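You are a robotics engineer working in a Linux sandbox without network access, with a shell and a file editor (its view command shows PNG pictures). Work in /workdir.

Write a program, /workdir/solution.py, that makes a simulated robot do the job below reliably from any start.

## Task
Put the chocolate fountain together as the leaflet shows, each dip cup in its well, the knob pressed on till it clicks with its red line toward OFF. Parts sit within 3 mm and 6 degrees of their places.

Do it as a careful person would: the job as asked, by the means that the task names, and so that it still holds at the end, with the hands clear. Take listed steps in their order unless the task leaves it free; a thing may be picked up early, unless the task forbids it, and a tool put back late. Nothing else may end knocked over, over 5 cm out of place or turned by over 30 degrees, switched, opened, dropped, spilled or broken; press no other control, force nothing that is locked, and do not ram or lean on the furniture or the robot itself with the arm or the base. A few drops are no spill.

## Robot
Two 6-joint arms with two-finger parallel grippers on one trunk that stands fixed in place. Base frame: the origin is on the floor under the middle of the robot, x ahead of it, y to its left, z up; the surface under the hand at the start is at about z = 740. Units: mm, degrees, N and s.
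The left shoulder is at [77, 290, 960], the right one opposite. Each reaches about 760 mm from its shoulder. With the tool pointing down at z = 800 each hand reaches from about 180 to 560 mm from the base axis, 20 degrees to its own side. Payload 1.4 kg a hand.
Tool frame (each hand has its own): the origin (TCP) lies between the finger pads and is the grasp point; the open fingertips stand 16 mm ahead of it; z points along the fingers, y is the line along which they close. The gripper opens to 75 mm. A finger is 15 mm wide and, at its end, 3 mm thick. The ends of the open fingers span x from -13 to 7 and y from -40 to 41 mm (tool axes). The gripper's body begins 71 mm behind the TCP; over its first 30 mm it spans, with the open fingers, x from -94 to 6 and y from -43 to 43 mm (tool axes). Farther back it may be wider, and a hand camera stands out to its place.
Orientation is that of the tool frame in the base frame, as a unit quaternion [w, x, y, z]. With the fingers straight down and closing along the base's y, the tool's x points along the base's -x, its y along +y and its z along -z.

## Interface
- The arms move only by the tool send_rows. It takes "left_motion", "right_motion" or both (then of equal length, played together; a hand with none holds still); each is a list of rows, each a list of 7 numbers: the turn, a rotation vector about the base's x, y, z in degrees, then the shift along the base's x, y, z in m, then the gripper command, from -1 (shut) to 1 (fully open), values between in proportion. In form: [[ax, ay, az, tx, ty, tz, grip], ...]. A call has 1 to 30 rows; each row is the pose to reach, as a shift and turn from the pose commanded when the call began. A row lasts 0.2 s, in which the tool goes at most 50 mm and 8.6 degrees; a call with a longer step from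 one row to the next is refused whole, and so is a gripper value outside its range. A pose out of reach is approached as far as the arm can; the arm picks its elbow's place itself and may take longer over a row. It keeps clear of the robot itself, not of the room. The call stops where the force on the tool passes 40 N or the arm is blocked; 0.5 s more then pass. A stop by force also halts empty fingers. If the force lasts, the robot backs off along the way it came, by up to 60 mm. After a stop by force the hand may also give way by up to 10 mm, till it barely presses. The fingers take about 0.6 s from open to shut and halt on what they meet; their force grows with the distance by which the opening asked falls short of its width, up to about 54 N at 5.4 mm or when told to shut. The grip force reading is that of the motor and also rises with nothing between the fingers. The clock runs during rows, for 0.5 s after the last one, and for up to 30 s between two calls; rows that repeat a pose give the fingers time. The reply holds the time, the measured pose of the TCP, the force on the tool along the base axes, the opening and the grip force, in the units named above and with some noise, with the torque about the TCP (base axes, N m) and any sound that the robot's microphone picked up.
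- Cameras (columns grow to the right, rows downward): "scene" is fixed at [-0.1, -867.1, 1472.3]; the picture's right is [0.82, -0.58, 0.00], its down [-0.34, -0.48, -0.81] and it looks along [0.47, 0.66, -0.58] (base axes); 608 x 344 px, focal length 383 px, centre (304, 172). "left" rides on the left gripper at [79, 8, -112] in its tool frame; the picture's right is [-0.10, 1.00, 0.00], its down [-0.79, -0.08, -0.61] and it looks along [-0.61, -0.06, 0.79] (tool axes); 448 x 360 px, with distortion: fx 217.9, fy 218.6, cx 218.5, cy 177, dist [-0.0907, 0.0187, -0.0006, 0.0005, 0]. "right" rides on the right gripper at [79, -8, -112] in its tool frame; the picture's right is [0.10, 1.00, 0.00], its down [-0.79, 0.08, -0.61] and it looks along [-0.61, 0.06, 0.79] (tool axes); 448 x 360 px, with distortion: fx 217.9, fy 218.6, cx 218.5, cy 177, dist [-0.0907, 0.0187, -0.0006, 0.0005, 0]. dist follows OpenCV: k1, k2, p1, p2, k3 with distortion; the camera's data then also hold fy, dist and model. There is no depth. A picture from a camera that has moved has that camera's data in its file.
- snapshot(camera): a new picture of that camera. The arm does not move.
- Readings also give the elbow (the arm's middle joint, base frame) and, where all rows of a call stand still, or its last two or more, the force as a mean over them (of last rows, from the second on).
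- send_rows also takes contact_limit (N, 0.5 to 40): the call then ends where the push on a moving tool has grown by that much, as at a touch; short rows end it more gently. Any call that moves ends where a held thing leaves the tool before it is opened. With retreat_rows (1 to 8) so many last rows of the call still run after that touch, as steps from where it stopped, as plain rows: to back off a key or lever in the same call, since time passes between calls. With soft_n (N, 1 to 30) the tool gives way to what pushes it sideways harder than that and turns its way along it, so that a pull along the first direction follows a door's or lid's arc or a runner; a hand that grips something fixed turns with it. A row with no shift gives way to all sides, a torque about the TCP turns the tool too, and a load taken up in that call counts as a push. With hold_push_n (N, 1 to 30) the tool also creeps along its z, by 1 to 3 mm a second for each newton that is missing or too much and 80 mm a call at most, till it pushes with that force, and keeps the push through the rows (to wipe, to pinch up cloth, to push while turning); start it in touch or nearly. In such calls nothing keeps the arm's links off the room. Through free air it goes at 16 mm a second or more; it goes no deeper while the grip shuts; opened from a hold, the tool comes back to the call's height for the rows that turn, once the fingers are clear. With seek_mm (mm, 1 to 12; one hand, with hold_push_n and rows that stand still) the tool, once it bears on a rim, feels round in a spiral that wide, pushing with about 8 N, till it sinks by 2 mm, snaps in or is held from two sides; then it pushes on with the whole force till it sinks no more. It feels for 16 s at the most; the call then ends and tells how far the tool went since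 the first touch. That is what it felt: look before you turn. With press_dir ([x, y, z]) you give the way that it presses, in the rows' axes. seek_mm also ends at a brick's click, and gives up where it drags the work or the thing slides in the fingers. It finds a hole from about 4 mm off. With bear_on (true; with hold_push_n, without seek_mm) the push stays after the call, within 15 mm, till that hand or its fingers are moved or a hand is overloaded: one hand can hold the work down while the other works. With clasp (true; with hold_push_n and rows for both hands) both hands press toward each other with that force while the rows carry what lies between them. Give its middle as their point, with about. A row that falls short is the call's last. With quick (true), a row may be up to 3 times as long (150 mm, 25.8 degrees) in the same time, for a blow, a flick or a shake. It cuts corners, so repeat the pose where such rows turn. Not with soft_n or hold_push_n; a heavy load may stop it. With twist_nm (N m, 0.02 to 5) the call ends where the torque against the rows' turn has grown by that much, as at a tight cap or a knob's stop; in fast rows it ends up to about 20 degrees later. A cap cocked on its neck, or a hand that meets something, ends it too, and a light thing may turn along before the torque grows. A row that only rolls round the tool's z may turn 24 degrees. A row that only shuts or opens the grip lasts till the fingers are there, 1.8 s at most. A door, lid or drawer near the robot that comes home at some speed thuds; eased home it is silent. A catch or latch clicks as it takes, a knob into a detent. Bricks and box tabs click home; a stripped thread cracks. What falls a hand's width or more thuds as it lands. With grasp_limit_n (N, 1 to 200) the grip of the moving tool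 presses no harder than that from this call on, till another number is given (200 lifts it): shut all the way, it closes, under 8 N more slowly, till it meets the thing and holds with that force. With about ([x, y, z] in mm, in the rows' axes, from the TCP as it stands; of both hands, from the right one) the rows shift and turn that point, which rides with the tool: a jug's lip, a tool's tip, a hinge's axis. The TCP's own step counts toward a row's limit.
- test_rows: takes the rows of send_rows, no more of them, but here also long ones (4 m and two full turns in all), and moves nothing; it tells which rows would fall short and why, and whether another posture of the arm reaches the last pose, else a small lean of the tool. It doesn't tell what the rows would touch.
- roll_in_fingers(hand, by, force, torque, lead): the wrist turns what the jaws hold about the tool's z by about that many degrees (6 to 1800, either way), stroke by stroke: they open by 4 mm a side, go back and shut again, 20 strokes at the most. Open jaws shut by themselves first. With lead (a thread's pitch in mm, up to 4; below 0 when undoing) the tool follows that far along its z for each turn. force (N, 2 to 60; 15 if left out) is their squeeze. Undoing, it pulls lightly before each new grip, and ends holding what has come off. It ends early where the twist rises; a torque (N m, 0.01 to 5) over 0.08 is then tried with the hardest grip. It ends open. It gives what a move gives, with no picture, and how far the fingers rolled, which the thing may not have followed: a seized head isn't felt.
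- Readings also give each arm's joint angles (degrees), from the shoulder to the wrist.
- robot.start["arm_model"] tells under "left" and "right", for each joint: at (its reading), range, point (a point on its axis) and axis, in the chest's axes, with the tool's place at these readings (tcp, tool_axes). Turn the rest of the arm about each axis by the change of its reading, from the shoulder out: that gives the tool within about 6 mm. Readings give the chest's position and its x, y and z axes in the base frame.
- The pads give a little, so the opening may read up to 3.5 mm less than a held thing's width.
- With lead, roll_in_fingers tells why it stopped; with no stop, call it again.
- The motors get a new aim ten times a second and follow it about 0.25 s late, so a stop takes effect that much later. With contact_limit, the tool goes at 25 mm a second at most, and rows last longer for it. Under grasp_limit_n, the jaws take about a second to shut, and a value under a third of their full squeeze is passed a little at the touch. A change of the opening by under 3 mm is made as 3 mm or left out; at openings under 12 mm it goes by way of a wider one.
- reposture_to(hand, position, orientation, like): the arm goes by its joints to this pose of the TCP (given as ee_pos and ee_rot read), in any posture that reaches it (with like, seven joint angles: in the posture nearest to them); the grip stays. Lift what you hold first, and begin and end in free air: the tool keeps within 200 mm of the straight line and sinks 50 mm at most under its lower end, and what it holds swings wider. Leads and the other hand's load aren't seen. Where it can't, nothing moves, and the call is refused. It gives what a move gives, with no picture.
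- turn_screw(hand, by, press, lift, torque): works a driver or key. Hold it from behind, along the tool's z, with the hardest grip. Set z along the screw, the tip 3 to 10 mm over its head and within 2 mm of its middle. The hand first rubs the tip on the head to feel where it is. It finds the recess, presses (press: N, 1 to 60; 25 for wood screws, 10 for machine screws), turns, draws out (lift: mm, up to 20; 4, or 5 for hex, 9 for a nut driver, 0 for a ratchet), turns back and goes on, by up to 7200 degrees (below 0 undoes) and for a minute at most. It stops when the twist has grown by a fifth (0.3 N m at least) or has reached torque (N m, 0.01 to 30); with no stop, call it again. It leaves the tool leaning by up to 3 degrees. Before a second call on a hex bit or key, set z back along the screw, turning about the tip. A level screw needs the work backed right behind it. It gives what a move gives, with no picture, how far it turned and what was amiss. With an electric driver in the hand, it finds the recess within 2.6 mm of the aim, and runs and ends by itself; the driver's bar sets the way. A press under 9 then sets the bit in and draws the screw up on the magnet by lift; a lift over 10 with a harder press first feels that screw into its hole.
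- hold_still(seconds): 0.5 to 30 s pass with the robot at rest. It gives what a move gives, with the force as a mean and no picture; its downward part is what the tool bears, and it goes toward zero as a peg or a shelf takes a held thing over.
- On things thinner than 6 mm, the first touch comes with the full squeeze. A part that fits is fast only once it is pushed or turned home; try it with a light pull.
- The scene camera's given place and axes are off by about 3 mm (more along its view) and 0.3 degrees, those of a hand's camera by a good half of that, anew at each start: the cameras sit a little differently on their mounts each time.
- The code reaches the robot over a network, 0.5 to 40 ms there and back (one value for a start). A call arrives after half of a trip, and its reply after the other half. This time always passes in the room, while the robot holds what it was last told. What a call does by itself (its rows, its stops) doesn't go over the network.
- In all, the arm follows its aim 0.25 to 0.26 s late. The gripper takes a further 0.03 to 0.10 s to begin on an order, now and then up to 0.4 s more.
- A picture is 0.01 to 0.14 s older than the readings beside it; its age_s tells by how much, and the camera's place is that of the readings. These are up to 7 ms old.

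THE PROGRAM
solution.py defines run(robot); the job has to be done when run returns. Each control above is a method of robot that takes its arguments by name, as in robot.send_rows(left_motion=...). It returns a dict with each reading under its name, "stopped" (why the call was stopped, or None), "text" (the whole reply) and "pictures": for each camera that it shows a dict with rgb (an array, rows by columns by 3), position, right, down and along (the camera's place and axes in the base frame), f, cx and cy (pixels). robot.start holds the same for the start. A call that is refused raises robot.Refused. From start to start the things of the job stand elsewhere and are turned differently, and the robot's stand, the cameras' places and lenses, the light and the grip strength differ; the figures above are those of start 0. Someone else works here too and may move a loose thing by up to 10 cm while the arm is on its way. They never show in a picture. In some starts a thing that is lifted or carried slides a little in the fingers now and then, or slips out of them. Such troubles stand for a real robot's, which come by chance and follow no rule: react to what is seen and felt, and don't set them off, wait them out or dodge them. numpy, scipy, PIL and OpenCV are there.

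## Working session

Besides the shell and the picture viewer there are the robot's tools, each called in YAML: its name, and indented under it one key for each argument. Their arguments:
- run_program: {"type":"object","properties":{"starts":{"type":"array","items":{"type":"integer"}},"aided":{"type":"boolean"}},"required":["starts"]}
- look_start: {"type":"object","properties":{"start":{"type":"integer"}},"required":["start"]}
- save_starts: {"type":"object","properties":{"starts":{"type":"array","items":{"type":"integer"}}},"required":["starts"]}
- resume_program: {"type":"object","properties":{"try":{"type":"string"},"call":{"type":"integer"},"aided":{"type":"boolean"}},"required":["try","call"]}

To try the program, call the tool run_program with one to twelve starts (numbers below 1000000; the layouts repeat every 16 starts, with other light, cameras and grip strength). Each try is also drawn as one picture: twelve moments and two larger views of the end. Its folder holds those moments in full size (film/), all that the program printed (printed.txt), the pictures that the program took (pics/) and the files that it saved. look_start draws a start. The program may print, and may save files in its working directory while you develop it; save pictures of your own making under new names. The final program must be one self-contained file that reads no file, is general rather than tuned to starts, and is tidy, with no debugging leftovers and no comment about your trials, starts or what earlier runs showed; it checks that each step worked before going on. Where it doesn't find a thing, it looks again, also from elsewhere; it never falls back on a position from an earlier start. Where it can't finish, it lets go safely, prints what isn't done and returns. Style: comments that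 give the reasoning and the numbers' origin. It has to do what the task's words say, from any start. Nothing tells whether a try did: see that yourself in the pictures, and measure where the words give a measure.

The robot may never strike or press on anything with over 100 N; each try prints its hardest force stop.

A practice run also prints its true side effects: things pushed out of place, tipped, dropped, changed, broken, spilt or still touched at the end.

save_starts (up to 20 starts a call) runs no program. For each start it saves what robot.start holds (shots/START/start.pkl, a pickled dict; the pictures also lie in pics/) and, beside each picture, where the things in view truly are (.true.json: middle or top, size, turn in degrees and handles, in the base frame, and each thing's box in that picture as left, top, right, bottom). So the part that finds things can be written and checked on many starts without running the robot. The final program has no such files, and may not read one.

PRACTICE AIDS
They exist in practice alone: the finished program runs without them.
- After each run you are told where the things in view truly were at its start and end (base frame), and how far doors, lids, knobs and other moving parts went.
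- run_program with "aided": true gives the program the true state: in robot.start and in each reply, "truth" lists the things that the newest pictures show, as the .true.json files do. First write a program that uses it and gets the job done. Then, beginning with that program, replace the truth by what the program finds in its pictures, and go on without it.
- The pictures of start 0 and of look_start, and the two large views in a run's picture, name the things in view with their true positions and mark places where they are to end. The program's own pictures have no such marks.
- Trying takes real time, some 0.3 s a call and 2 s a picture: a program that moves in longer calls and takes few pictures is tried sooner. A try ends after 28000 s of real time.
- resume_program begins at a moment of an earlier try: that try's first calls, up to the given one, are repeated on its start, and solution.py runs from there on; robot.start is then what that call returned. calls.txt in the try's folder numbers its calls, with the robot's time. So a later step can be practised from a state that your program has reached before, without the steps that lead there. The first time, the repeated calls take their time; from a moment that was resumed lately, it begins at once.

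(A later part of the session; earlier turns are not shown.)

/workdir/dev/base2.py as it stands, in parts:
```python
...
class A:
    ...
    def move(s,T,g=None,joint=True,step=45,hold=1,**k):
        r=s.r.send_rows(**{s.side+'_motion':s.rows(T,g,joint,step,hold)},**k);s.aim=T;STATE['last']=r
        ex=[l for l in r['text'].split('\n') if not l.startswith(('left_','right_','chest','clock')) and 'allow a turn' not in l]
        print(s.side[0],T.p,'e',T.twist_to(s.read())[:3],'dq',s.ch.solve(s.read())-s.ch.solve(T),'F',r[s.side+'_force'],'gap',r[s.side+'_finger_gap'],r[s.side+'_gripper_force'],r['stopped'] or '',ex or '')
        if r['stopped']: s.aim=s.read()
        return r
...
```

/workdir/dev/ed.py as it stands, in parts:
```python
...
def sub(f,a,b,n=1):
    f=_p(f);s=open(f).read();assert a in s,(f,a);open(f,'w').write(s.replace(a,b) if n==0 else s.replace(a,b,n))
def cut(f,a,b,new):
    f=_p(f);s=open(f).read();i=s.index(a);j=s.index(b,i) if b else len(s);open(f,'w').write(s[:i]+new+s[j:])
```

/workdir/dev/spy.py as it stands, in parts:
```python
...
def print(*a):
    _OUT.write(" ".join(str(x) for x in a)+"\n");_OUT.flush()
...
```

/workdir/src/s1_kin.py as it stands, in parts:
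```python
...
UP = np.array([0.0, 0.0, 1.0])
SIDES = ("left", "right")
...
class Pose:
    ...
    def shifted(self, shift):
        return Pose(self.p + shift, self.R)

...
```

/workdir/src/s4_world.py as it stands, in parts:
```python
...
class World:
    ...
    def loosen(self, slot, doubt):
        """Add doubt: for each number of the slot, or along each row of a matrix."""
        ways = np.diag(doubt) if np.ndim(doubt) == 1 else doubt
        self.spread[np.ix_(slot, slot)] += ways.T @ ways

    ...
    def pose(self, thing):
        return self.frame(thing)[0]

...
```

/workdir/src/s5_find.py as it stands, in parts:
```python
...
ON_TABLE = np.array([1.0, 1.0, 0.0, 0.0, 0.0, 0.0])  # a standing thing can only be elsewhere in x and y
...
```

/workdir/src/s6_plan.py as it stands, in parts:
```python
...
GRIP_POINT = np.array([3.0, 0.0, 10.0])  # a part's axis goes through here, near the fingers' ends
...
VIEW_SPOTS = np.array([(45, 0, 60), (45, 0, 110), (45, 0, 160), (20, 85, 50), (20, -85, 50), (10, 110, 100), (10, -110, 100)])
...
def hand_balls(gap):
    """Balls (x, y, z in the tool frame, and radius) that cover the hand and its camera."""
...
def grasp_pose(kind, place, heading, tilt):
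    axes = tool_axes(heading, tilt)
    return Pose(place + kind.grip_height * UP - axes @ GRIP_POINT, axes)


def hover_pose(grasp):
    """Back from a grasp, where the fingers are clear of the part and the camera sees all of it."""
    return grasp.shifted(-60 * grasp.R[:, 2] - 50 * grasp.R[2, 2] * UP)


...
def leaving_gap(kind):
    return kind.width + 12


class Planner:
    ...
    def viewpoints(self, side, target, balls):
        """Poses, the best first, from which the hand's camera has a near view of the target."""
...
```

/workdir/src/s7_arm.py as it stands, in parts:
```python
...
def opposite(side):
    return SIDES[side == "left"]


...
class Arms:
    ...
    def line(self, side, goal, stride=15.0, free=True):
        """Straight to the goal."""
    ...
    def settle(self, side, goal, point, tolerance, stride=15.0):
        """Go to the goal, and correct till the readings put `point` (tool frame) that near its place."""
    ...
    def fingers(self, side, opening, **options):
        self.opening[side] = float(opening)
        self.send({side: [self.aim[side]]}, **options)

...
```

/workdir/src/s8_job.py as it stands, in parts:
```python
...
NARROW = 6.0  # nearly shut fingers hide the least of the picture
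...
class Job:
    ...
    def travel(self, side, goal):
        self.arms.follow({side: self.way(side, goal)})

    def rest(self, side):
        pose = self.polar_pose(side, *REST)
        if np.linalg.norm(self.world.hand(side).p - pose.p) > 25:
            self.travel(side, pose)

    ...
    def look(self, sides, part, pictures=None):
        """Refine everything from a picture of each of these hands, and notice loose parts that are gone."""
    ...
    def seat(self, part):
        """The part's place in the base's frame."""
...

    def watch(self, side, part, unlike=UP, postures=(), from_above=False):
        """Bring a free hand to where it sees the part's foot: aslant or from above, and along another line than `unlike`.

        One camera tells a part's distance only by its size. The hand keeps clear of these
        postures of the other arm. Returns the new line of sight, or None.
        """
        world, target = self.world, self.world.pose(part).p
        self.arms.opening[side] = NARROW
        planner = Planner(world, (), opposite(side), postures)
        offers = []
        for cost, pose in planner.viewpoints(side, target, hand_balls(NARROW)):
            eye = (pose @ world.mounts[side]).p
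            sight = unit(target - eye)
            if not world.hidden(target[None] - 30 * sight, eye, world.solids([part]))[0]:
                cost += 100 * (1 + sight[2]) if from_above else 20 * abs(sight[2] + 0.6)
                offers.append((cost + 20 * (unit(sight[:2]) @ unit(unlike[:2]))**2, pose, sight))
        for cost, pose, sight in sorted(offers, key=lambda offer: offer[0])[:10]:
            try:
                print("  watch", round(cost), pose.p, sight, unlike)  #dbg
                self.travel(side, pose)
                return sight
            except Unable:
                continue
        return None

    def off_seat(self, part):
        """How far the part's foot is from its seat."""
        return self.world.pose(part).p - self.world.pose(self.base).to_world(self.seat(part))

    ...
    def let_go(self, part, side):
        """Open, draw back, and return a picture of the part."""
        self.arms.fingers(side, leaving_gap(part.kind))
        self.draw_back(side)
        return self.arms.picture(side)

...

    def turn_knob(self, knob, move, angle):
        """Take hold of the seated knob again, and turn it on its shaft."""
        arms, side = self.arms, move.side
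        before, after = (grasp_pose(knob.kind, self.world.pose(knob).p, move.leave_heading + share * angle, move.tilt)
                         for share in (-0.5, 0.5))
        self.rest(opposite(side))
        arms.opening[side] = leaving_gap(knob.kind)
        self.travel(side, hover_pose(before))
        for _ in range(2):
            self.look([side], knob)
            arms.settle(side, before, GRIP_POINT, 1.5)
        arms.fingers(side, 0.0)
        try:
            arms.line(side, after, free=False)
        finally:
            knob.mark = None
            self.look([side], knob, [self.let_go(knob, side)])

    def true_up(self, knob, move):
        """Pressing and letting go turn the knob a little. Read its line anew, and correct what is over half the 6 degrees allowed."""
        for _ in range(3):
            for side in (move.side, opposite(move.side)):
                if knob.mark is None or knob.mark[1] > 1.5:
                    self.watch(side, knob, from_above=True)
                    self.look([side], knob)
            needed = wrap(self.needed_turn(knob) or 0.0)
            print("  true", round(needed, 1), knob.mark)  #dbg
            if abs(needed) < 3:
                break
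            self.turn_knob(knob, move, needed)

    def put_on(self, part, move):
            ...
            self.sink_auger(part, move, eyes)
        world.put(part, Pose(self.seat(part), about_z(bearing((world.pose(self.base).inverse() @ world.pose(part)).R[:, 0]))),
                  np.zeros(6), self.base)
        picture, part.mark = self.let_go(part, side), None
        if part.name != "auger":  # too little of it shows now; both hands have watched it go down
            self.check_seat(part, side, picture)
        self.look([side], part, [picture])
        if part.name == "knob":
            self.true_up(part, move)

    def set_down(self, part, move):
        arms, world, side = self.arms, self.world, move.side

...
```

```bash
cd /workdir; cat src/s7_arm.py; sed -n 1,40p src/s1_kin.py
```

```text
# -------------------------------------------------------------------- arms

class Unable(Exception):
    """A step can't be done as things are; the message says why."""


class Stopped(Unable):
    """An arm has met something."""


class Astray(Unable):
    """The room is no longer as it was seen."""


def opposite(side):
    return SIDES[side == "left"]


def read_pose(reply, side):
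    w, x, y, z = reply[f"{side}_ee_rot"]
    return Pose(reply[f"{side}_ee_pos"], Rotation.from_quat([x, y, z, w]).as_matrix())


class Arms:
    """Moves the hands to true poses, and takes their pictures."""

    # Degrees by which friction leaves each joint behind its command, and over which
    # travel that builds up after a reversal; both fitted to the readings of short moves.
    LAG, SLACK = np.array([0.14, 0.33, 0.22, 0.3, 0.25, 0.14]), 0.2
    STIFFNESS = np.array([80.0, 80.0, 80.0, 10.0, 10.0, 10.0])  # N m per radian, from the force readings

    def __init__(self, robot, names):
        self.robot, self.reply = robot, robot.start
        chest = np.array(robot.start["chest position"], float)
        self.chains = {side: Chain(chest + [60.0, y, 0.0]) for side, y in zip(SIDES, (300.0, -300.0))}
        self.aim = {side: read_pose(self.reply, side) for side in SIDES}
        mounts = {side: self.aim[side].inverse() @ camera_pose(robot.start["pictures"][side]) for side in SIDES}
        self.world = World(self.chains, mounts, names)
        self.opening = dict.fromkeys(SIDES, 75.0)
        self.lag = {side: np.zeros(6) for side in SIDES}
        self.table_hue = {}
        self.clicked = False
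        self.note(robot.start)

    def note(self, reply):
        self.reply = reply
        self.clicked |= any(sound in str(reply.get("heard")) for sound in ("snap", "click"))
        for side in SIDES:
            self.world.q[side] = self.chains[side].solve(read_pose(reply, side))

    def gap(self, side):
        return self.reply[f"{side}_finger_gap"]

    def commands(self, side, q, legs, stride):
        """Poses to command, one a row, that take the joints from q along the legs; and where they should end."""
        chain, lag = self.chains[side], self.lag[side]
        poses = [self.aim[side]]
        for leg in legs:
            path = np.array([q, *map(chain.eased, leg)])
            steps = [chain.pose(a).twist_to(chain.pose(b)) for a, b in zip(path, path[1:])]
            # Near its full reach the elbow is truly up to 30 degrees from its reading. That gap closes at only
            # 5 degrees a second, and the hand strays by centimetres meanwhile, so it must change more slowly still.
            bends = path[:, 2] - chain.STRAIGHT
            drifts = np.abs(np.diff(np.hypot(bends, 32.0) - bends))
            rows = np.r_[0, np.cumsum([max(np.linalg.norm(step[:3]) / stride, np.linalg.norm(step[3:]) / 6.0, drift / 0.7, 1e-6)
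                                       for step, drift in zip(steps, drifts)])]
            # A first short step takes up the slack; the leg eases out so that its corner isn't cut.
            marks = np.linspace(0, rows[-1], int(np.ceil(rows[-1])) + 1)
            marks = np.r_[0.15 * marks[1], marks[1:-1], rows[-1] - 0.25 * marks[1], rows[-1]]
            for mark in marks:
                target = np.array([np.interp(mark, rows, angles) for angles in path.T])
                lag += (self.LAG * np.sign(target - q) - lag) * (1 - np.exp(-np.abs(target - q) / self.SLACK))
                q, pose = target, chain.pose(target + lag)
                step = poses[-1].twist_to(pose)
                count = int(max(np.linalg.norm(step[:3]) / 48, np.linalg.norm(step[3:]) / 8.3)) + 1
                poses += [poses[-1].twisted(step * (i + 1) / count) for i in range(count)]
        return poses[1:], q

    def send(self, poses, **options):
        """Play rows for one hand or both. Returns whether they ran to their end."""
        count = max(map(len, poses.values()))
        poses = {side: rows + rows[-1:] * (count - len(rows)) for side, rows in poses.items()}
        for first in range(0, count, 30):
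            motions = {f"{side}_motion": [[*twist[3:].tolist(), *(twist[:3] / 1000).tolist(), self.opening[side] / 37.5 - 1]
                                          for twist in map(self.aim[side].twist_to, rows[first:first + 30])]
                       for side, rows in poses.items()}
            try:
                self.note(self.robot.send_rows(**motions, **options))
            except self.robot.Refused as refusal:
                raise Unable(f"a move was refused: {refusal}") from refusal
            if self.reply["stopped"] or any("out of reach" in key for key in self.reply):
                print("STOP", self.reply["stopped"], [k for k in self.reply if "reach" in k])  #dbg
                self.aim.update({side: read_pose(self.reply, side) for side in poses})
                return False
            self.aim.update({side: rows[first:first + 30][-1] for side, rows in poses.items()})
        return True

    def follow(self, legs, stride=35.0, free=True):
        """Take each hand in `legs` along its legs, at `stride` mm a row."""
        plans = {side: self.commands(side, self.world.q[side], path, stride) for side, path in legs.items() if path}
        if plans and not self.send({side: poses for side, (poses, _) in plans.items()}):
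            raise Stopped("the arm was stopped on its way")
        for side, (_, q) in plans.items() if free else ():
            # What is left is sag under a load, or an aim that a stop has shifted: aim off by part of it next time.
            miss = self.chains[side].pose(q).twist_to(read_pose(self.reply, side))
            self.aim[side] = self.aim[side].twisted(0.25 * miss)

    def line(self, side, goal, stride=15.0, free=True):
        """Straight to the goal."""
        start = self.world.hand(side)
        twist = start.twist_to(goal)
        shares = np.linspace(0, 1, int(np.linalg.norm(twist) / 10) + 2)[1:]
        leg = [self.world.joints_for(side, start.twisted(twist * share)) for share in shares]
        if self.chains[side].margin(self.chains[side].eased(leg[-1])) < -6 or leg[-1][2] < -10:
            raise Unable("a place is out of reach")
        self.follow({side: [leg]}, stride, free)

    def settle(self, side, goal, point, tolerance, stride=15.0):
        """Go to the goal, and correct till the readings put `point` (tool frame) that near its place."""
        for count in range(3):
            self.line(side, goal, stride)
            twist = self.world.hand(side).twist_to(goal)
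            miss = self.world.hand(side).to_world(point) - goal.to_world(point)
            if np.linalg.norm(miss * [1, 1, 0.5]) < tolerance and np.linalg.norm(twist[3:]) < 1.0:
                break
        print("  settle", count + 1, miss, twist[3:])  #dbg

    def bearing_down(self, side, q, point, force):
        """The joint angles to command so that, with the arm held at q, `point` (tool frame) presses straight down."""
        chain = self.chains[side]
        heights = np.array([chain.pose(q + np.degrees(1e-4) * joint).to_world(point)[2] for joint in np.eye(6)])
        levers = (heights - chain.pose(q).to_world(point)[2]) / 1e-4 / 1000
        return q - np.degrees(force * levers / self.STIFFNESS)

    def press(self, side, q, point, force):
        twist = self.aim[side].twist_to(self.chains[side].pose(self.bearing_down(side, q, point, force)))
        count = int(max(np.linalg.norm(twist[:3]) / 10, np.linalg.norm(twist[3:]) / 2)) + 1
        self.send({side: [self.aim[side].twisted(twist * min(1, (i + 1) / count)) for i in range(count + 1)]})

    def rub(self, side, poses, point, force):
        """Go slowly through these poses while `point` presses down on something."""
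        path = [self.bearing_down(side, self.world.joints_for(side, pose), point, force) for pose in poses]
        self.send({side: self.commands(side, path[0], [path[1:]], 1.4)[0]})

    def fingers(self, side, opening, **options):
        self.opening[side] = float(opening)
        self.send({side: [self.aim[side]]}, **options)

    def picture(self, side):
        data = self.robot.snapshot(camera=side)["pictures"][side]
        mount = self.world.mounts[side]
        self.world.q[side] = self.chains[side].solve(camera_pose(data) @ mount.inverse())
        picture = Picture(data, side, self.world.q[side], self.gap(side), mount)
        other = opposite(side)
        picture.blank_hand(self.world.hand(other).inverse() @ self.world.camera(picture), self.gap(other))
        if side in self.table_hue:
            picture.label(self.table_hue[side])
        return picture
import collections
import functools
import itertools

import cv2
import numpy as np
from numpy.lib.stride_tricks import sliding_window_view
from scipy.optimize import minimize
from scipy.spatial.distance import cdist
from scipy.spatial.transform import Rotation

TABLE_Z = 740.0
UP = np.array([0.0, 0.0, 1.0])
SIDES = ("left", "right")


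# ---------------------------------------------------------------- geometry

def turn(vector):
    """Rotation matrix of a rotation vector in degrees."""
    return cv2.Rodrigues(np.radians(np.asarray(vector, float)))[0]


def turn_vector(matrix):
    return Rotation.from_matrix(matrix).as_rotvec(degrees=True)


def about_z(angle):
    return turn([0.0, 0.0, angle])


def wrap(angle):
    return (angle + 180.0) % 360.0 - 180.0


def bearing(vector):
    return float(np.degrees(np.arctan2(vector[1], vector[0])))


def unit(vectors):
```

```bash
cd /workdir; sed -n 40,170p src/s1_kin.py; cat src/s2_shapes.py
```

```text
def unit(vectors):
    return vectors / (np.linalg.norm(vectors, axis=-1, keepdims=True) + 1e-12)


class Pose:
    """A frame: origin p in mm, axes as the columns of R."""

    def __init__(self, p, R=None):
        self.p = np.array(p, float)
        self.R = np.eye(3) if R is None else np.array(R, float)

    def __matmul__(self, other):
        return Pose(self.p + self.R @ other.p, self.R @ other.R)

    def inverse(self):
        return Pose(-self.R.T @ self.p, self.R.T)

    def to_world(self, points):
        return np.asarray(points, float) @ self.R.T + self.p

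    def to_local(self, points):
        return (np.asarray(points, float) - self.p) @ self.R

    def shifted(self, shift):
        return Pose(self.p + shift, self.R)

    def twisted(self, twist):
        """Shifted by twist[:3] and turned by twist[3:] about its own origin."""
        return Pose(self.p + twist[:3], turn(twist[3:]) @ self.R)

    def twist_to(self, other):
        return np.r_[other.p - self.p, turn_vector(other.R @ self.R.T)]

    def nudged(self, twist):
        """Like twisted, for a twist given in this frame's own axes."""
        return self @ Pose(twist[:3], turn(twist[3:]))

    def leverage(self):
        """Maps a small nudge of this frame to a twist about the base's origin."""
        arm = np.radians(np.cross(self.p, self.R.T).T)
        return np.block([[self.R, arm], [np.zeros((3, 3)), self.R]])

    def lean(self):
        return float(np.degrees(np.arccos(np.clip(self.R[2, 2], -1.0, 1.0))))


def tool_axes(heading, tilt):
    """Jaws level, fingers tilted from straight down toward the heading."""
    return about_z(heading) @ turn([0.0, -tilt, 0.0]) @ np.diag([-1.0, 1.0, -1.0])


# -------------------------------------------------------------- kinematics

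class Chain:
    """One arm's kinematics. Lengths and joint ranges are those of arm_model.

    The angles are: heading of the arm's plane, shoulder, elbow and wrist
    pitch (as the robot reads them), side swing and roll of the wrist.
    """

    SHOULDER, UPPER, FORE, WRIST, HAND, TCP_OFFSET = 20.0, 264.0, 252.3, 73.9, 166.4, 44.0
    STRAIGHT = 13.76  # elbow reading at which upper arm and forearm are in line
    LOW = np.array([-140.0, -88.0, 8.0, -88.0, -88.0, -118.0])
    HIGH = np.array([140.0, 118.0, 175.0, 88.0, 88.0, 118.0])

    def __init__(self, foot):
        self.foot = np.array(foot, float)

    def frames(self, q, errors=None):
        """The foot's frame, the frame after each joint, and the TCP's pose.

        errors holds a nudge for each of the first seven.
        """
        steps = ((self.foot, [0, 0, 0]),
                 ([0, 0, 0], [0, 0, q[0]]),
                 ([self.SHOULDER, 0, 0], [0, q[1] - 90.0, 0]),
                 ([self.UPPER, 0, 0], [0, q[2] - self.STRAIGHT, 0]),
                 ([self.FORE, 0, 0], [0, q[3] + self.STRAIGHT, 0]),
                 ([self.WRIST, 0, 0], [0, 0, q[4]]),
                 ([0, 0, 0], [q[5], 0, 0]))
        frame, frames = Pose([0, 0, 0]), []
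        for link, (shift, rotation) in enumerate(steps):
            frame = frame @ Pose(shift, turn(rotation))
            if errors is not None:
                frame = frame.nudged(errors[link])
            frames.append(frame)
        tool = Pose([self.HAND, 0, -self.TCP_OFFSET], [[0, 0, 1], [0, 1, 0], [-1, 0, 0]])
        return frames + [frame @ tool]

    def pose(self, q):
        return self.frames(q)[-1]

    def solve(self, pose):
        """Elbow-up joint angles for a TCP pose. The farther it is out of reach, the more the elbow is overbent."""
        wrist = pose.to_world([-self.TCP_OFFSET, 0.0, -self.HAND]) - self.foot
        heading = bearing(wrist)
        axes = about_z(-heading) @ pose.R
        pitch = np.degrees(np.arctan2(-axes[2, 2], axes[0, 2]))
        swing = np.degrees(np.arcsin(np.clip(axes[1, 2], -1.0, 1.0)))
        jaws = about_z(-swing) @ turn([0.0, -pitch, 0.0]) @ axes[:, 1]
        roll = np.degrees(np.arctan2(jaws[2], jaws[1]))
        out = np.hypot(*wrist[:2]) - self.SHOULDER - self.WRIST * np.cos(np.radians(pitch))
        rise = wrist[2] + self.WRIST * np.sin(np.radians(pitch))
        cosine = (out**2 + rise**2 - self.UPPER**2 - self.FORE**2) / (2 * self.UPPER * self.FORE)
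        bend = np.arccos(max(cosine, -1.0)) if cosine < 1.0 else -np.arccosh(cosine)
        lift = np.arctan2(rise, out) + np.arctan2(self.FORE * np.sin(bend),
                                                  self.UPPER + self.FORE * np.cos(bend))
        shoulder, elbow = 90.0 - np.degrees(lift), np.degrees(bend) + self.STRAIGHT
        return np.array([heading, shoulder, elbow, pitch + 90.0 - shoulder - elbow, swing, roll])

    def slack(self, q):
        """How much farther out (mm) the wrist can go."""
        return (self.UPPER + self.FORE) * (1 - np.cos(np.radians(max(q[2] - self.STRAIGHT, 0.0) / 2)))

    def eased(self, q):
        """These angles, or if the elbow is nearly straight, those for a few mm less of reach.

        Below a reading of 30 degrees the hand gets no farther, and may even fall back.
        """
        return q + max(0.0, 30.0 - q[2]) * np.array([0.0, -0.49, 1.0, -0.51, 0.0, 0.0])

    def margin(self, q):
        """Degrees left to the nearest joint limit."""
        return float(np.minimum(q - self.LOW, self.HIGH - q).min())


# ------------------------------------------------------------------ shapes

class Lathe:
    """A solid of revolution about z.

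    Its section is a run of (radius, height, shows) corners that goes up the
    inside and down the outside; a corner that shows is seen as a ring.
    """

    def __init__(self, corners, place=(0, 0, 0)):
        corners = np.array(corners, float)
        self.pose = Pose(place)
        self.corners, self.rings = corners[:, :2], corners[corners[:, 2] > 0, :2]
        self.start, self.end = self.corners[:-1], self.corners[1:].copy()
        self.end[self.end[:, 1] == self.start[:, 1], 1] -= 0.01  # a flat face is a very flat cone
        self.slope = (self.end[:, 0] - self.start[:, 0]) / (self.end[:, 1] - self.start[:, 1])
        self.low = np.minimum(self.start[:, 1], self.end[:, 1])
        self.high = np.maximum(self.start[:, 1], self.end[:, 1])
        self.bound = np.hypot(*self.corners.T).max()

    def edges(self, eye):
        """Points on the rings and on the outline seen from eye, and the step from each to the next."""
        lines = []
        for radius, height in self.rings:
            angles = np.linspace(0, 2 * np.pi, int(np.clip(1.6 * radius, 16, 56)), endpoint=False)
            out = np.c_[np.cos(angles), np.sin(angles), 0 * angles] * radius
            lines.append((out + height * UP, np.cross(UP, out) * angles[1]))
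        for start, end, slope in zip(self.start, self.end, self.slope):
            grazing = (start[0] + slope * (eye[2] - start[1])) / np.hypot(*eye[:2])
            if start[1] - end[1] > 4 and abs(grazing) < 0.95:
                for angle in np.arctan2(eye[1], eye[0]) + np.arccos(grazing) * np.array([1, -1]):
                    axes = np.array([[np.cos(angle), np.sin(angle), 0], UP])
                    lines.append(line_points(start @ axes, end @ axes, 3.0))
        return lines

    def hides(self, points, rays):
        """Whether the ray from each point meets the solid (a quadratic for each cone)."""
        radius = self.start[:, 0] + self.slope * (points[:, 2:] - self.start[:, 1])
        growth = self.slope * rays[:, 2:]
        a = (rays[:, :2]**2).sum(1, keepdims=True) - growth**2 + 1e-12
        b = (points[:, :2] * rays[:, :2]).sum(1, keepdims=True) - radius * growth
        square = b**2 - a * ((points[:, :2]**2).sum(1, keepdims=True) - radius**2)
        way = (-b + np.sqrt(np.abs(square)) * np.array([1, -1])[:, None, None]) / a
        height = points[:, 2:] + way * rays[:, 2:]
        return ((square > 0) & (way > 2.0) & (height >= self.low) & (height <= self.high)).any((0, 2))

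    def distance(self, points):
        """Each point's distance from the surface; below 0 within its outside."""
        offsets = np.c_[np.hypot(points[:, 0], points[:, 1]), points[:, 2]][:, None] - self.start
        sides = self.end - self.start
        shares = (offsets[..., 0] * sides[:, 0] + offsets[..., 1] * sides[:, 1]) / (sides**2).sum(1)
        gaps = np.hypot(*(offsets - shares.clip(0, 1)[..., None] * sides).T).min(0, initial=np.inf)
        within = ((points[:, 2:] > self.low) & (points[:, 2:] < self.high)
                  & (offsets[..., 0] < self.slope * offsets[..., 1])).any(1)
        return np.where(within, -gaps, gaps)


class Block:
    """A box that stands on the origin of its frame."""

    def __init__(self, size, pose=None):
        self.size = np.array(size, float)
        self.pose = (pose or Pose([0, 0, 0])) @ Pose(UP * self.size / 2)
        self.bound = np.linalg.norm(self.size) / 2

    def edges(self, eye):
        corners = np.array(list(itertools.product((-0.5, 0.5), repeat=3))) * self.size
        return [line_points(a, b, 10.0) for a, b in itertools.combinations(corners, 2)
                if (a != b).sum() == 1 and np.linalg.norm(a - b) > 20]

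    def hides(self, points, rays):
        ways = (self.size / 2 * np.array([1, -1])[:, None, None] - points) / (rays + 1e-12)
        return ways.max(0).min(1) > np.maximum(ways.min(0).max(1), 0.0) + 1.0

    def distance(self, points):
        beyond = np.abs(points) - self.size / 2
        return np.linalg.norm(beyond.clip(0), axis=1) + beyond.max(1).clip(None, 0)


class Balls:
    """Balls (x, y, z and radius) that are only to be kept clear of."""

    def __init__(self, balls):
        self.pose = Pose(balls[:, :3].mean(0))
        self.centres, self.radii = balls[:, :3] - self.pose.p, balls[:, 3]
        self.bound = (np.linalg.norm(self.centres, axis=1) + self.radii).max()

    def edges(self, eye):
        return []

    def hides(self, points, rays):
        return np.zeros(len(points), bool)

    def distance(self, points):
        return (cdist(points, self.centres) - self.radii).min(1)


def line_points(start, end, spacing):
    count = max(2, int(np.linalg.norm(end - start) / spacing))
    step = (end - start) / count
    return start + (np.arange(count)[:, None] + 0.5) * step, np.tile(step, (count, 1))


class Kind:
    """What a thing looks like, and how it is held: by this width, at this height, with the hand so tilted.

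    Tilts are the least, the best and the most. At about 25 degrees the camera has its best
    view of a held part and its seat; at 10 a push goes straight through the soft wrist.
    """

    def __init__(self, colour, solids, width=None, grip_height=None, tilts=(0, 25, 65)):
        self.colour, self.solids = colour, solids
        self.width, self.grip_height, self.tilts = width, grip_height, tilts
        points = np.vstack([solid.pose.to_world(line[0]) for solid in solids
                            for line in solid.edges(np.array([1e4, 0, 0]))])
        self.radius, self.height = np.hypot(*points[:, :2].T).max(), points[:, 2].max()


# The sizes (mm) were measured in close pictures from the hand cameras.
SPIGOT = 8.0                          # each part of the tower sinks this far over the one below
PLATE = (170.0, 320.0, 26.0)          # base frame of the fountain: x points away from the knob
HOUSING_X, HOUSING_TOP = 18.0, 74.0
SHAFT_X = -66.2
WELLS = {"teal cup": (40.0, 118.2), "pink cup": (-40.0, 118.2),    # the leaflet's FROM ABOVE
         "purple cup": (40.0, -118.2), "yellow cup": (-40.0, -118.2)}
IN_HOLDER = (0.0, 0.0, 8.0)           # where the auger's foot stands in its holder
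LEAFLET_LEAN = 27.0
COUNTER_Z = 1088.0                    # the underside of the kitchen counter, which is 42 mm thick
RED_LINE_Z = 17.6                     # over the knob's foot


def tube(height, *below, radius=21.0):
    """The tower's tube, with its spigot on top and these corners under its shoulder."""
    shoulder = height - SPIGOT
    return Lathe([(12.2, 0, 0), (12.2, height, 1), (16.4, height - 0.2, 1), (16.4, shoulder, 1),
                  (radius, shoulder, 1), *below])


def tier(radius):
    return Kind("pale", [tube(32, (21, 10.7, 1), (radius, 1.6, 1), (radius, 0, 0))], 42, 21)


def cup(colour):
    section = [(0, 3, 0), (19, 3, 0), (22.3, 46, 0), (23.2, 47, 1), (24.25, 46, 0), (20.8, 1.2, 1)]
    return Kind(colour, [Lathe(section)], 48, 36)


KINDS = {
    "base": Kind("dark", [
        Block(PLATE),
        Lathe([(12, 50, 0), (12, HOUSING_TOP, 1), (16.6, HOUSING_TOP, 1), (16.6, 66, 1), (49.6, 66, 1),
               (56.5, 53.5, 1), (56.5, 36.6, 1), (56.5, 26, 0)], (HOUSING_X, 0, 0)),
        Lathe([(0, 36, 0), (3, 36, 0), (3, 26, 0)], (SHAFT_X, 0, 0)),
        *[Lathe([(22.4, PLATE[2], 1)], (x, y, 0)) for x, y in WELLS.values()]]),
    "leaflet": Kind("pale", [Block((1, 420, 297), Pose([0, 0, 0], turn([0, LEAFLET_LEAN, 0])))]),
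    "holder": Kind("wood", [Block((80, 80, 8)), Block((44, 44, 52), Pose([0, 0, 8]))]),
    "knob": Kind("pale", [Lathe([(0, 17.4, 0), (9.6, 17.4, 1), (10.9, 15.2, 1), (11.4, 0, 1)])], 22, 13, (0, 10, 65)),
    "basin": Kind("pale", [tube(58, (21, 2.6, 1)),
                           Lathe([(21, 2, 0), (54, 2, 0), (71.1, 33, 1), (75.5, 33, 1), (56, 0, 0)])],
                  42, 44),
    "long sleeve": Kind("dark", [tube(44, (20.7, 0, 1), radius=20.7)], 42, 24),
    "short sleeve": Kind("pale", [tube(30, (21, 0, 1))], 42, 16),
    "large tier": tier(56), "medium tier": tier(46), "small tier": tier(36),
    "crown": Kind("dark", [Lathe([(6.5, 13, 0), (6.5, 16, 1), (18, 16, 1), (25, 26, 1), (27, 26, 1),
                                  (26.5, 15, 1), (21, 15, 0), (21, 0, 1)])], 54, 21),
    "auger": Kind("pale", [Lathe([(0, 233, 0), (6, 233, 1), (6, 5, 0), (10.4, 5, 1), (10.4, 0, 0)]),
                           Balls(np.array([(0, 0, z, 12) for z in range(15, 195, 10)]))],  # its thin flights
                  12, 224, (60, 70, 90)),
    **{name: cup(name.split()[0]) for name in WELLS},
}


def finger_points(gap, side):
    """Points on one finger, a wedge, in the tool frame; its outline is from the other hand's camera."""
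    points = []
    for z in (16, 8, 0, -10, -20, -30, -40, -51, -62):
        back, thickness = (np.interp(-z, (-16, 0, 40, 62), values) for values in ((-3, -13, -55, -94), (3, 6, 19, 27)))
        points += [(x, side * (gap / 2 + y), z) for x in np.linspace(7, back, int((39 - back) / 16))
                   for y in (0, thickness)]
    return np.array(points)
```

```bash
cd /workdir; cat src/s6_plan.py; cat dev/spy.py
```

```text
# ---------------------------------------------------------------- planning

GRIP_POINT = np.array([3.0, 0.0, 10.0])  # a part's axis goes through here, near the fingers' ends
AMPLE = 25.0                             # mm of room that is enough
BARRED, HOPELESS = 1e3, 1e6              # costs of a pose that is just impossible, and far from possible
TILTS = np.arange(0, 91, 5)
HEADINGS = np.arange(0, 360, 10)
# Places in the tool frame that the camera sees well: ahead of the fingers, and beside them.
VIEW_SPOTS = np.array([(45, 0, 60), (45, 0, 110), (45, 0, 160), (20, 85, 50), (20, -85, 50), (10, 110, 100), (10, -110, 100)])
# The table; the robot's platform, and the arms' feet and the pole on it (as test_rows tells them).
FURNITURE = (Block((1000, 2000, 40), Pose([650, 0, TABLE_Z - 40])),
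             Block((320, 980, 280), Pose([0, 0, 600])),
             Block((240, 720, 170), Pose([0, 0, 880])))


# Where a part is taken or left: with the fingers so far open, and going so far straight up.
Site = collections.namedtuple("Site", "kind place gap lift")


@functools.lru_cache(maxsize=None)
def hand_balls(gap):
    """Balls (x, y, z in the tool frame, and radius) that cover the hand and its camera."""
    fingers = np.vstack([finger_points(gap, 1), finger_points(gap, -1)])
    rail = [(x, y * max(31, gap / 2 + 13), z, 15) for x in np.linspace(-6, -81, 5)
            for y in np.linspace(-1, 1, 5) for z in (-75, -92)]
    motor = [(-44, 0, -120, 38), (-44, 0, -160, 42)]
    camera = [(15, 0, -130, 14), (40, 0, -128, 13), (62, 0, -125, 13), (86, 8, -121, 17), (86, -8, -121, 17)]
    return np.vstack([np.c_[fingers, np.zeros(len(fingers))], rail, motor, camera])


def load_balls(kind, pose):
    """Points on a carried part that has this pose in the tool frame."""
    lines = [solid.pose.to_world(line[0][::3]) for solid in kind.solids for line in solid.edges(np.array([1e4, 0, 0]))]
    points = pose.to_world(np.vstack(lines))
    return np.c_[points, np.full(len(points), 2.0)]


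def grasp_pose(kind, place, heading, tilt):
    axes = tool_axes(heading, tilt)
    return Pose(place + kind.grip_height * UP - axes @ GRIP_POINT, axes)


def hover_pose(grasp):
    """Back from a grasp, where the fingers are clear of the part and the camera sees all of it."""
    return grasp.shifted(-60 * grasp.R[:, 2] - 50 * grasp.R[2, 2] * UP)


def taking_gap(kind):
    return min(kind.width + 20, 75)


def leaving_gap(kind):
    return kind.width + 12


class Planner:
    """Chooses grasps and ways that are in reach and clear of what the world holds now."""

    def __init__(self, world, without=(), other_arm=None, other_postures=()):
        self.world = world
        counter = (Block((600, 2000, 50), Pose([world.counter + 300, 0, COUNTER_Z - 4])),
                   Block((400, 2000, 80), Pose([world.counter + 270, 0, COUNTER_Z - 80])))  # its corbels begin 70 mm back
        self.solids = world.solids(without) + [(block, block.pose) for block in FURNITURE + counter]
        for q in (world.q[other_arm], *other_postures) if other_arm else ():
            # The robot itself stops an arm 40 to 60 mm short of the other.
            arm = Balls(self.arm_balls(other_arm, q, hand_balls(50)) + [0, 0, 0, 55])
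            self.solids.append((arm, arm.pose))
        self.origins = np.array([pose.p for _, pose in self.solids])
        self.bounds = np.array([solid.bound for solid, _ in self.solids])

    def arm_balls(self, side, q, balls):
        """The hand's balls in the room, and some more for the forearm, the wrist and the motor that stands out from it."""
        frames = self.world.link_frames(side, q)[0]
        links = np.vstack([np.linspace(frames[3].p, frames[4].p, 6), frames[5].to_world([0 * UP, 70 * UP])])
        return np.c_[np.vstack([frames[-1].to_world(balls[:, :3]), links]), np.r_[balls[:, 3], [45.0] * len(links)]]

    def gaps(self, side, q, balls):
        """The arm's distance from each solid, up to AMPLE."""
        balls = self.arm_balls(side, q, balls)
        centres, radii = balls[:, :3], balls[:, 3]
        near = cdist(self.origins, centres) - self.bounds[:, None] - radii < AMPLE
        gaps = np.full(len(self.solids), AMPLE)
        for index in np.flatnonzero(near.any(1)):
            (solid, pose), some = self.solids[index], near[index]
            gaps[index] = (solid.distance(pose.to_local(centres[some])) - radii[some]).min(initial=AMPLE)
        return gaps

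    def pose_cost(self, side, poses, balls):
        """Grows as the arm nears a joint's limit or a solid in any of these poses.

        It is over BARRED where the arm can't be, and still tells by how much, so that a search finds its way out.
        """
        chain, margin, slack, gaps = self.world.chains[side], 99.0, 45.0, AMPLE
        for pose in poses:
            if chain.margin(chain.solve(pose)) < -40:  # more than the arm's errors can make up for
                return HOPELESS
            q = self.world.joints_for(side, pose, rounds=2)
            margin, slack = min(margin, chain.margin(q)), min(slack, chain.slack(q))
            if margin < -20:
                return HOPELESS
            gaps = np.minimum(gaps, self.gaps(side, q, balls))
            lack = max(0.0, -margin) / 2 + max(0.0, -gaps.min())
            if lack > 12:
                return HOPELESS
        tight = np.maximum(0.0, 6 - np.r_[margin, gaps])
        return (max(0.0, 22 - margin)**2 / 45 + (45 - slack)**2 / 100 + 1.5 * max(0.0, 12 - slack)**2
                + ((AMPLE - gaps)**2).sum() / AMPLE + 3 * tight @ tight + BARRED * (lack > 0) * (1 + lack))

    def site_cost(self, site, side, grasp):
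        """The cost of taking or leaving a part at this site, with the hand in this pose."""
        swing = wrap(bearing(grasp.R[:, 1]) - 90 - bearing(site.place - self.world.chains[side].foot))
        hover = hover_pose(grasp)
        poses = grasp, hover, grasp.shifted(site.lift * UP), grasp.shifted((hover.p - grasp.p) / 2)
        return self.pose_cost(side, poses, hand_balls(site.gap)) + abs(swing) / 30

    def grasp_cost(self, site, side, tilt, heading):
        least, best, most = site.kind.tilts
        if abs(wrap(heading - bearing(site.place - self.world.chains[side].foot))) > 100 - 0.6 * tilt or not least <= tilt <= most:
            return HOPELESS
        return self.site_cost(site, side, grasp_pose(site.kind, site.place, heading, tilt)) + ((tilt - best) / 15)**2

    def grasp_costs(self, site):
        """The same by side, tilt and heading."""
        return np.array([[[self.grasp_cost(site, side, tilt, heading) for heading in HEADINGS]
                          for tilt in TILTS] for side in SIDES])

    def polish(self, sites, side, angles, rigid):
        """The cost, tilt and two headings of the best way between two sites that is near these angles.

        If rigid, the headings keep their difference.
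        """
        def cost(angles):
            return sum(self.grasp_cost(site, side, angles[0], heading) for site, heading in zip(sites, angles[1:]))

        ways = np.array([(1, 0, 0), (0, 2, 2)] if rigid else [(1, 0, 0), (0, 2, 0), (0, 0, 2)], float)
        fit = minimize(lambda steps: cost(angles + steps @ ways), np.zeros(len(ways)), method="Nelder-Mead",
                       options={"initial_simplex": 2 * np.eye(len(ways) + 1)[:, 1:], "maxfev": 70, "xatol": 0.1, "fatol": 0.1})
        return fit.fun, *(angles + fit.x @ ways)

    def viewpoints(self, side, target, balls):
        """Poses, the best first, from which the hand's camera has a near view of the target."""
        found = []
        for tilt, swing, spot in itertools.product(range(5, 81, 15), range(-75, 76, 15), VIEW_SPOTS):
            axes = tool_axes(bearing(target - self.world.chains[side].foot) + swing, tilt)
            pose = Pose(target - axes @ spot, axes)
            cost = self.pose_cost(side, [pose], balls)
            if cost < BARRED:
                found.append((cost + np.linalg.norm(spot - self.world.mounts[side].p) / 20, pose))
        return sorted(found, key=lambda offer: offer[0])

    def sweep(self, side, start, goal):
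        """Poses from start to goal in even steps of distance, heading and height from the arm's foot."""
        foot = self.world.chains[side].foot
        ends = np.array([(np.hypot(*(pose.p - foot)[:2]), bearing(pose.p - foot), pose.p[2]) for pose in (start, goal)])
        first, last = about_z(-ends[0, 1]) @ start.R, about_z(-ends[1, 1]) @ goal.R
        length = max(np.linalg.norm(goal.p - start.p) / 25, np.linalg.norm(start.twist_to(goal)[3:]) / 6)
        poses = []
        for share in np.linspace(0, 1, int(length) + 2)[1:]:
            radius, heading, height = ends[0] + share * (ends[1] - ends[0])
            poses.append(Pose(foot * [1, 1, 0] + about_z(heading) @ [radius, 0, height],
                              about_z(heading) @ turn(share * turn_vector(last @ first.T)) @ first))
        return poses

    def raised(self, side, pose, height, radius):
        """The pose taken up to this height and in to this radius, or as near to it as is in reach."""
        chain = self.world.chains[side]
        offset = (pose.p - chain.foot) * [1, 1, 0]
        for change in (0, -10, -20, 20, -35, -50, 50, -75, -100, 100, -140, -180):
            out = unit(offset) * (min(np.linalg.norm(offset), radius) + change)
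            via = Pose(chain.foot * [1, 1, 0] + out + max(height, pose.p[2]) * UP, pose.R)
            q = self.world.joints_for(side, via)
            if chain.margin(q) > 2 and chain.slack(q) > 5:
                return via
        return pose

    def route(self, side, goal, balls):
        """Legs (lists of joint angles) to the goal: up, across and down. None if no way is clear.

        The way across is over the height of all loose parts, as one may have been moved unseen.
        """
        start, chain = self.world.hand(side), self.world.chains[side]
        lowest = min((balls[:, :3] @ pose.R[2] - balls[:, 3]).min() for pose in (start, goal))
        floor = TABLE_Z + 75 - lowest if np.linalg.norm((goal.p - start.p)[:2]) > 60 else 0.0
        at_ends = np.minimum(*(self.gaps(side, self.world.joints_for(side, pose), balls) for pose in (start, goal)))
        wanted, best, least_lack = np.minimum(at_ends - 3, 22.0), None, 12.0
        base, rng = max(floor, min(start.p[2], goal.p[2])), np.random.default_rng(0)
        # The plain ways come first; then the same again and again, with ever wider random swerves at both ends.
        for swerve, rise, radius in itertools.product(range(50), (0, 40, 90, 150, 220, 300), (999, 450, 340)):
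            swerves = rng.normal(size=(2, 6)) * [20, 20, 0, 0, 0, 5] * min(1.5 * swerve, 4.5)
            stops = [start, *(self.raised(side, pose.twisted(twist), base + rise, radius)
                              for pose, twist in zip((start, goal), swerves)), goal]
            sweeps = [self.sweep(side, a, b) for a, b in zip(stops, stops[1:]) if np.linalg.norm(a.twist_to(b)) > 0.5]
            lack = 0.0
            for pose in itertools.chain(*sweeps):
                q = self.world.joints_for(side, pose)
                gaps = self.gaps(side, q, balls)
                lack = max(lack, (wanted - gaps).max())
                if lack >= least_lack or chain.margin(q) < -3 or (gaps < np.minimum(wanted, 5)).any():
                    break
            else:
                best, least_lack = sweeps, lack
            if best is not None and least_lack <= 2 * swerve:
                return [[self.world.joints_for(side, pose) for pose in sweep] for sweep in best]
        return None


def pair_costs(take, leave):
    """For each turn of the part (in steps of HEADINGS), the cost of the best way to carry it over."""
    return np.array([(take + np.roll(leave, -step, axis=2)).min() for step in range(len(HEADINGS))])


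def best_pair(take, leave, step):
    """The side of the best way with that turn, and its tilt and headings for taking and leaving."""
    total = take + np.roll(leave, -step, axis=2)
    side, tilt, heading = np.unravel_index(total.argmin(), total.shape)
    return SIDES[side], np.array([TILTS[tilt], HEADINGS[heading], HEADINGS[heading] + HEADINGS[step]], float)


# ---- dev only
import pickle,builtins,traceback,os
np.set_printoptions(precision=1,suppress=True,linewidth=220)
_OUT=open("out.txt","w");_LOG=[];_HOOK=[None]
def print(*a):
    _OUT.write(" ".join(str(x) for x in a)+"\n");_OUT.flush()
_TN={'fountain base':'base','fountain basin':'basin','long tower sleeve':'long sleeve','short tower sleeve':'short sleeve','large fountain tier':'large tier','medium fountain tier':'medium tier','small fountain tier':'small tier','fountain auger':'auger','fountain crown':'crown','control knob':'knob','fountain leaflet':'leaflet','auger holder':'holder',**{c+' dip cup':c+' cup' for c in('pink','teal','yellow','purple')}}
_TRUTH={}
def extras(r): return {k:v for k,v in r.items() if not k.startswith(('left_','right_','left joints','right joints','chest','clock','pictures','text','truth','stopped','arm_model','stops so far'))}
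def _strip(r):
    r=dict(r)
    if r.get('pictures'): r['pictures']={k:{a:b for a,b in v.items() if a!='rgb'} for k,v in r['pictures'].items()}
    return r
class Spy:
    def __init__(s,robot): s._r=robot;s.start=robot.start;s.Refused=robot.Refused;_LOG.append(('start',{},_strip(robot.start)))
    def __getattr__(s,n):
        def f(**k):
            r=getattr(s._r,n)(**k);_LOG.append((n,k,_strip(r)))
            if n=='snapshot':
                _TRUTH['now']=r.get('truth') or []
                for t in _TRUTH['now']:
                    if t['name']=='fountain base':_TRUTH['base']=t
            e={a:b for a,b in extras(r).items() if 'mean' not in a}
            if e and n!='snapshot':print('  [%d]'%(len(_LOG)-1),e)
            return r
        return f
def debug(job,pictures,fit,thing):
    picture=pictures[-1];w=job.world;s='  #%d %s'%(len(_LOG)-1,' '.join('%s%.2f'%(p.side[0],fit.share(p.side)) for p in pictures))
    s+=' base %.2f rest %s'%(fit.share(job.base),w.state[w.rest[picture.side]][:3])
    low=[(t.name,round(float(fit.share(t)),2)) for t in w.known() if fit.length(t)>15 and fit.share(t)<.35 and t is not thing and t.name not in('auger','holder')]
    if thing is not None and thing.anchor is not None:
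        B=w.pose(job.base);P=B.inverse()@w.pose(thing);c=P.to_world(UP*thing.kind.height/2)
        s+=' | %s %.2f/%.0f nudge %s seat %s lean %.1f'%(thing.name[:6],fit.share(thing),fit.length(thing),w.state[thing.slot][:5],P.p-job.seat(thing),P.lean())
        tb=_TRUTH.get('base');T=[t for t in _TRUTH.get('now',[]) if _TN.get(t['name'])==thing.name]
        if tb and T:
            TB=Pose(tb['centre'][:2]+[740],about_z(tb['yaw']+90));t=min(T,key=lambda t:np.linalg.norm(TB.to_local(t['centre'])-c))
            s+=' | err %s tilt %s'%(c-TB.to_local(t['centre']),t['tilt'])
            if thing.name=='knob':s+=' yaw %.0f'%wrap(t['yaw']-tb['yaw'])+(' est %.1f'%-wrap(job.needed_turn(thing)) if thing.mark else '')
    print(s,low or '')
_EV=[];_DEPTH=[0]
def _wrap(name):
    g=getattr(World,name)
    def enc(a):
        if isinstance(a,Thing):return ('T',int(a.slot[0]))
        if isinstance(a,Picture):return ('P',a.call,a.side,a.q,a.gap)
        if isinstance(a,Pose):return ('F',a.p.copy(),a.R.copy())
        if isinstance(a,list):return [enc(x) for x in a]
        if isinstance(a,tuple):return ('U',[enc(x) for x in a])
        return a
    def f(self,*a,**k):
        if not _DEPTH[0]:_EV.append(('q',len(_LOG)-1,dict(self.q),{}));_EV.append((name,len(_LOG)-1,[enc(x) for x in a],{i:enc(x) for i,x in k.items()}))
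        _DEPTH[0]+=1
        try:return g(self,*a,**k)
        finally:_DEPTH[0]-=1
    setattr(World,name,f)
for _n in('put','loosen','match','refit','track'):_wrap(_n)
_pi=Picture.__init__
def _init(s,data,side,q,gap,mount):_pi(s,data,side,q,gap,mount);s.call=len(_LOG)-1;s.gap=gap
Picture.__init__=_init
_fa=find_all
def find_all(w,pics):
    _DEPTH[0]+=1;_fa(w,pics);_DEPTH[0]-=1
    for t in w.known():_EV.append(('put',len(_LOG)-1,[('T',int(t.slot[0])),('F',t.anchor.p,t.anchor.R),np.zeros(6)],{}))
    _EV.append(('state',len(_LOG)-1,[w.state.copy(),w.spread.copy(),dict(w.q),dict(w.looked)],{}))
class Quit(Exception):pass
def dropped(job,part):
    p=job.world.pose(part);r=job.arms.robot.snapshot(camera='scene')
    print('  DROPPED from',p.p,[(t['centre'],t['tilt']) for t in r.get('truth') or [] if _TN.get(t['name'])==part.name])
def checkpoint(job,part):
    w,a=job.world,job.arms;F=lambda p:p and (p.p,p.R)
    pickle.dump(dict(call=len(_LOG)-1,state=w.state,spread=w.spread,q=w.q,looked=w.looked,counter=w.counter,things=[(F(t.anchor),w.things.index(t.carrier) if isinstance(t.carrier,Thing) else t.carrier,t.mark) for t in w.things],
      aim={s:F(p) for s,p in a.aim.items()},mounts={s:F(p) for s,p in w.mounts.items()},opening=a.opening,lag=a.lag,hue=a.table_hue,table=job.table,truth=_TRUTH,chest=a.robot.start['chest position']),open('ck%d.pkl'%job.parts.index(part),'wb'))
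    print('@',job.parts.index(part),'call',len(_LOG)-1)
def restore(robot,path):
    d=pickle.load(open(path,'rb'));robot.start=dict(robot.start);robot.start['chest position']=d['chest']
    robot.start['pictures']={s:dict(position=[0,0,0],right=[1,0,0],down=[0,1,0],along=[0,0,1]) for s in SIDES}
    job=Job(robot);w,a=job.world,job.arms;w.state,w.spread,w.q=d['state'],d['spread'],d['q'];w.looked=d.get('looked',dict(w.q));F=lambda p:p and Pose(*p)
    for t,(an,c,m) in zip(w.things,d['things']):t.anchor,t.carrier,t.mark=F(an),w.things[c] if isinstance(c,int) else c,m
    a.aim={s:F(p) for s,p in d['aim'].items()};w.mounts.update({s:F(p) for s,p in d['mounts'].items()});a.opening,a.lag,a.table_hue,job.table=d['opening'],d['lag'],d['hue'],d['table'];_TRUTH.update(d['truth'])
    w.counter=d['counter'] if 'counter' in d else d['overhang'][0][1][0]-300
    _LOG[0][2]['mounts']=d['mounts'];_EV.clear()
    for t in w.known():_EV.append(('put',0,[('T',int(t.slot[0])),('F',t.anchor.p,t.anchor.R),np.zeros(6),('T',int(t.carrier.slot[0])) if isinstance(t.carrier,Thing) else t.carrier],{}))
    _EV.append(('state',0,[w.state.copy(),w.spread.copy(),dict(w.q),dict(w.looked)],{}))
    return job
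_run=run
def run(robot):
    try:_run(Spy(robot))
    except Exception:
        print(traceback.format_exc());builtins.print(traceback.format_exc()[-400:])
    finally:
        if not _HOOK[0]:pickle.dump(_LOG,open('calls.pkl','wb'));pickle.dump(_EV,open('events.pkl','wb'))
```

```bash
cd /workdir/dev; cp -r ../src ../src_bak_1620; cat ed.py; PYTHONPATH=. python3 - <<'E'
from ed import *
sub('s6','''VIEW_SPOTS = np.array([(45, 0, 60), (45, 0, 110), (45, 0, 160), (20, 85, 50), (20, -85, 50), (10, 110, 100), (10, -110, 100)])
''','''VIEW_SPOTS = np.array([(45, 0, 60), (45, 0, 110), (45, 0, 160), (20, 85, 50), (20, -85, 50), (10, 110, 100), (10, -110, 100)])
FAR_SPOTS = np.array([(-47, 150, 137), (-47, -150, 137)])  # so far off that the whole fountain fits in the picture
''')
sub('s6','''    def viewpoints(self, side, target, balls):
        """Poses, the best first, from which the hand's camera has a near view of the target."""''','''    def viewpoints(self, side, target, balls, spots):
        """Poses, the best first, that have the target at one of these spots."""''')
sub('s6','range(-75, 76, 15), VIEW_SPOTS):','range(-75, 76, 15), spots):')
sub('s8','def watch(self, side, part, unlike=UP, postures=(), from_above=False):','def watch(self, side, part, unlike=UP, postures=(), from_above=False, spots=VIEW_SPOTS):')
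sub('s8','planner.viewpoints(side, target, hand_balls(NARROW)):','planner.viewpoints(side, target, hand_balls(NARROW), spots):')
cut('s8','    def turn_knob(self, knob, move, angle):','    def true_up(self, knob, move):','''    def adjust(self, part, move, shift=(0.0, 0.0, 0.0), angle=0.0):
        """Take hold of a seated part again, and shift or turn it in its seat."""
        arms, side = self.arms, move.side

        def grasp(share):
            return grasp_pose(part.kind, self.world.pose(part).p, move.leave_heading + share * angle, move.tilt)

        self.rest(opposite(side))
        arms.opening[side] = leaving_gap(part.kind)
        self.travel(side, hover_pose(grasp(-0.5)))
        for _ in range(2):
            self.look([side], part)
            arms.settle(side, grasp(-0.5), GRIP_POINT, 1.5)
        arms.fingers(side, 0.0)
        try:
            arms.line(side, grasp(0.5).shifted(shift), free=False)
        finally:
            part.mark = None
            self.look([side], part, [self.let_go(part, side)])

''')
sub('s8','''            self.turn_knob(knob, move, needed)
''','''            self.adjust(knob, move, angle=needed)

    def plumb(self, crown, move):
        """The play of the tower's joints adds up. Look at all of it from two sides, and draw its top back if that is 2 mm off."""
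        world = self.world
        for _ in range(3):
            sight = np.ones(3)  # the two lines of sight are to cross squarely
            for side in SIDES:
                sight = self.watch(side, world["large tier"], sight, spots=FAR_SPOTS)
                if sight is None:
                    return
            for joints, part in enumerate(self.parts[self.parts.index(world["basin"]):]):
                world.loosen(part.slot, 0.5 * joints * ON_TABLE)
            self.look(SIDES, crown)
            off = self.off_seat(crown) * [1, 1, 0]
            print("  plumb", [self.off_seat(part)[:2] for part in self.parts[5:]])  #dbg
            if np.linalg.norm(off) < 2.0:
                break
            self.adjust(crown, move, shift=-off)
''')
sub('s8','''            self.true_up(part, move)
''','''            self.true_up(part, move)
        if part.name == "crown":
            self.plumb(part, move)
''')
E
grep -n "ON_TABLE =" ../src/*.py; sed -n '/def loosen/,/^    def /p' ../src/s4_world.py; cat ax.py
```

```text
import glob
def _p(f): return glob.glob(f'/workdir/src/{f}*.py')[0] if len(f)==2 else f if f[0]=='/' else '/workdir/'+f
def sub(f,a,b,n=1):
    f=_p(f);s=open(f).read();assert a in s,(f,a);open(f,'w').write(s.replace(a,b) if n==0 else s.replace(a,b,n))
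def cut(f,a,b,new):
    f=_p(f);s=open(f).read();i=s.index(a);j=s.index(b,i) if b else len(s);open(f,'w').write(s[:i]+new+s[j:])
../src/s5_find.py:8:ON_TABLE = np.array([1.0, 1.0, 0.0, 0.0, 0.0, 0.0])  # a standing thing can only be elsewhere in x and y
    def loosen(self, slot, doubt):
        """Add doubt: for each number of the slot, or along each row of a matrix."""
        ways = np.diag(doubt) if np.ndim(doubt) == 1 else doubt
        self.spread[np.ix_(slot, slot)] += ways.T @ ways

    def fading(self, side, q):
import pickle,sys,glob,numpy as np
np.set_printoptions(precision=1,suppress=True,linewidth=220)
names=['fountain basin','long tower sleeve','large fountain tier','short tower sleeve','medium fountain tier','short tower sleeve','small fountain tier','fountain auger','fountain crown']
zs=[835,878,908,931,954,977,1000,922,1021]
for d in sorted(sum((glob.glob('/workdir/runs/%s_start*'%a) for a in sys.argv[1:]),[])):
    try:L=pickle.load(open(d+'/calls.pkl','rb'))
    except: continue
    base=None;last={}
    for n,k,r in L:
        for t in r.get('truth') or []:
            if t['name']=='fountain base':base=t
            for i,(nm,z) in enumerate(zip(names,zs)):
                if t['name']==nm and abs(t['centre'][2]-z)<1.6 and base:
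                    a=np.radians(base['yaw']+90);ax=np.array(base['centre'][:2])+18*np.array([np.cos(a),np.sin(a)])
                    o=np.array(t['centre'][:2])-ax
                    if np.linalg.norm(o)<10:last[i]=o
    print(d[-11:],' '.join('%4.1f,%4.1f|'%tuple(last[i]) if i in last else '    -    |' for i in range(9)))
```

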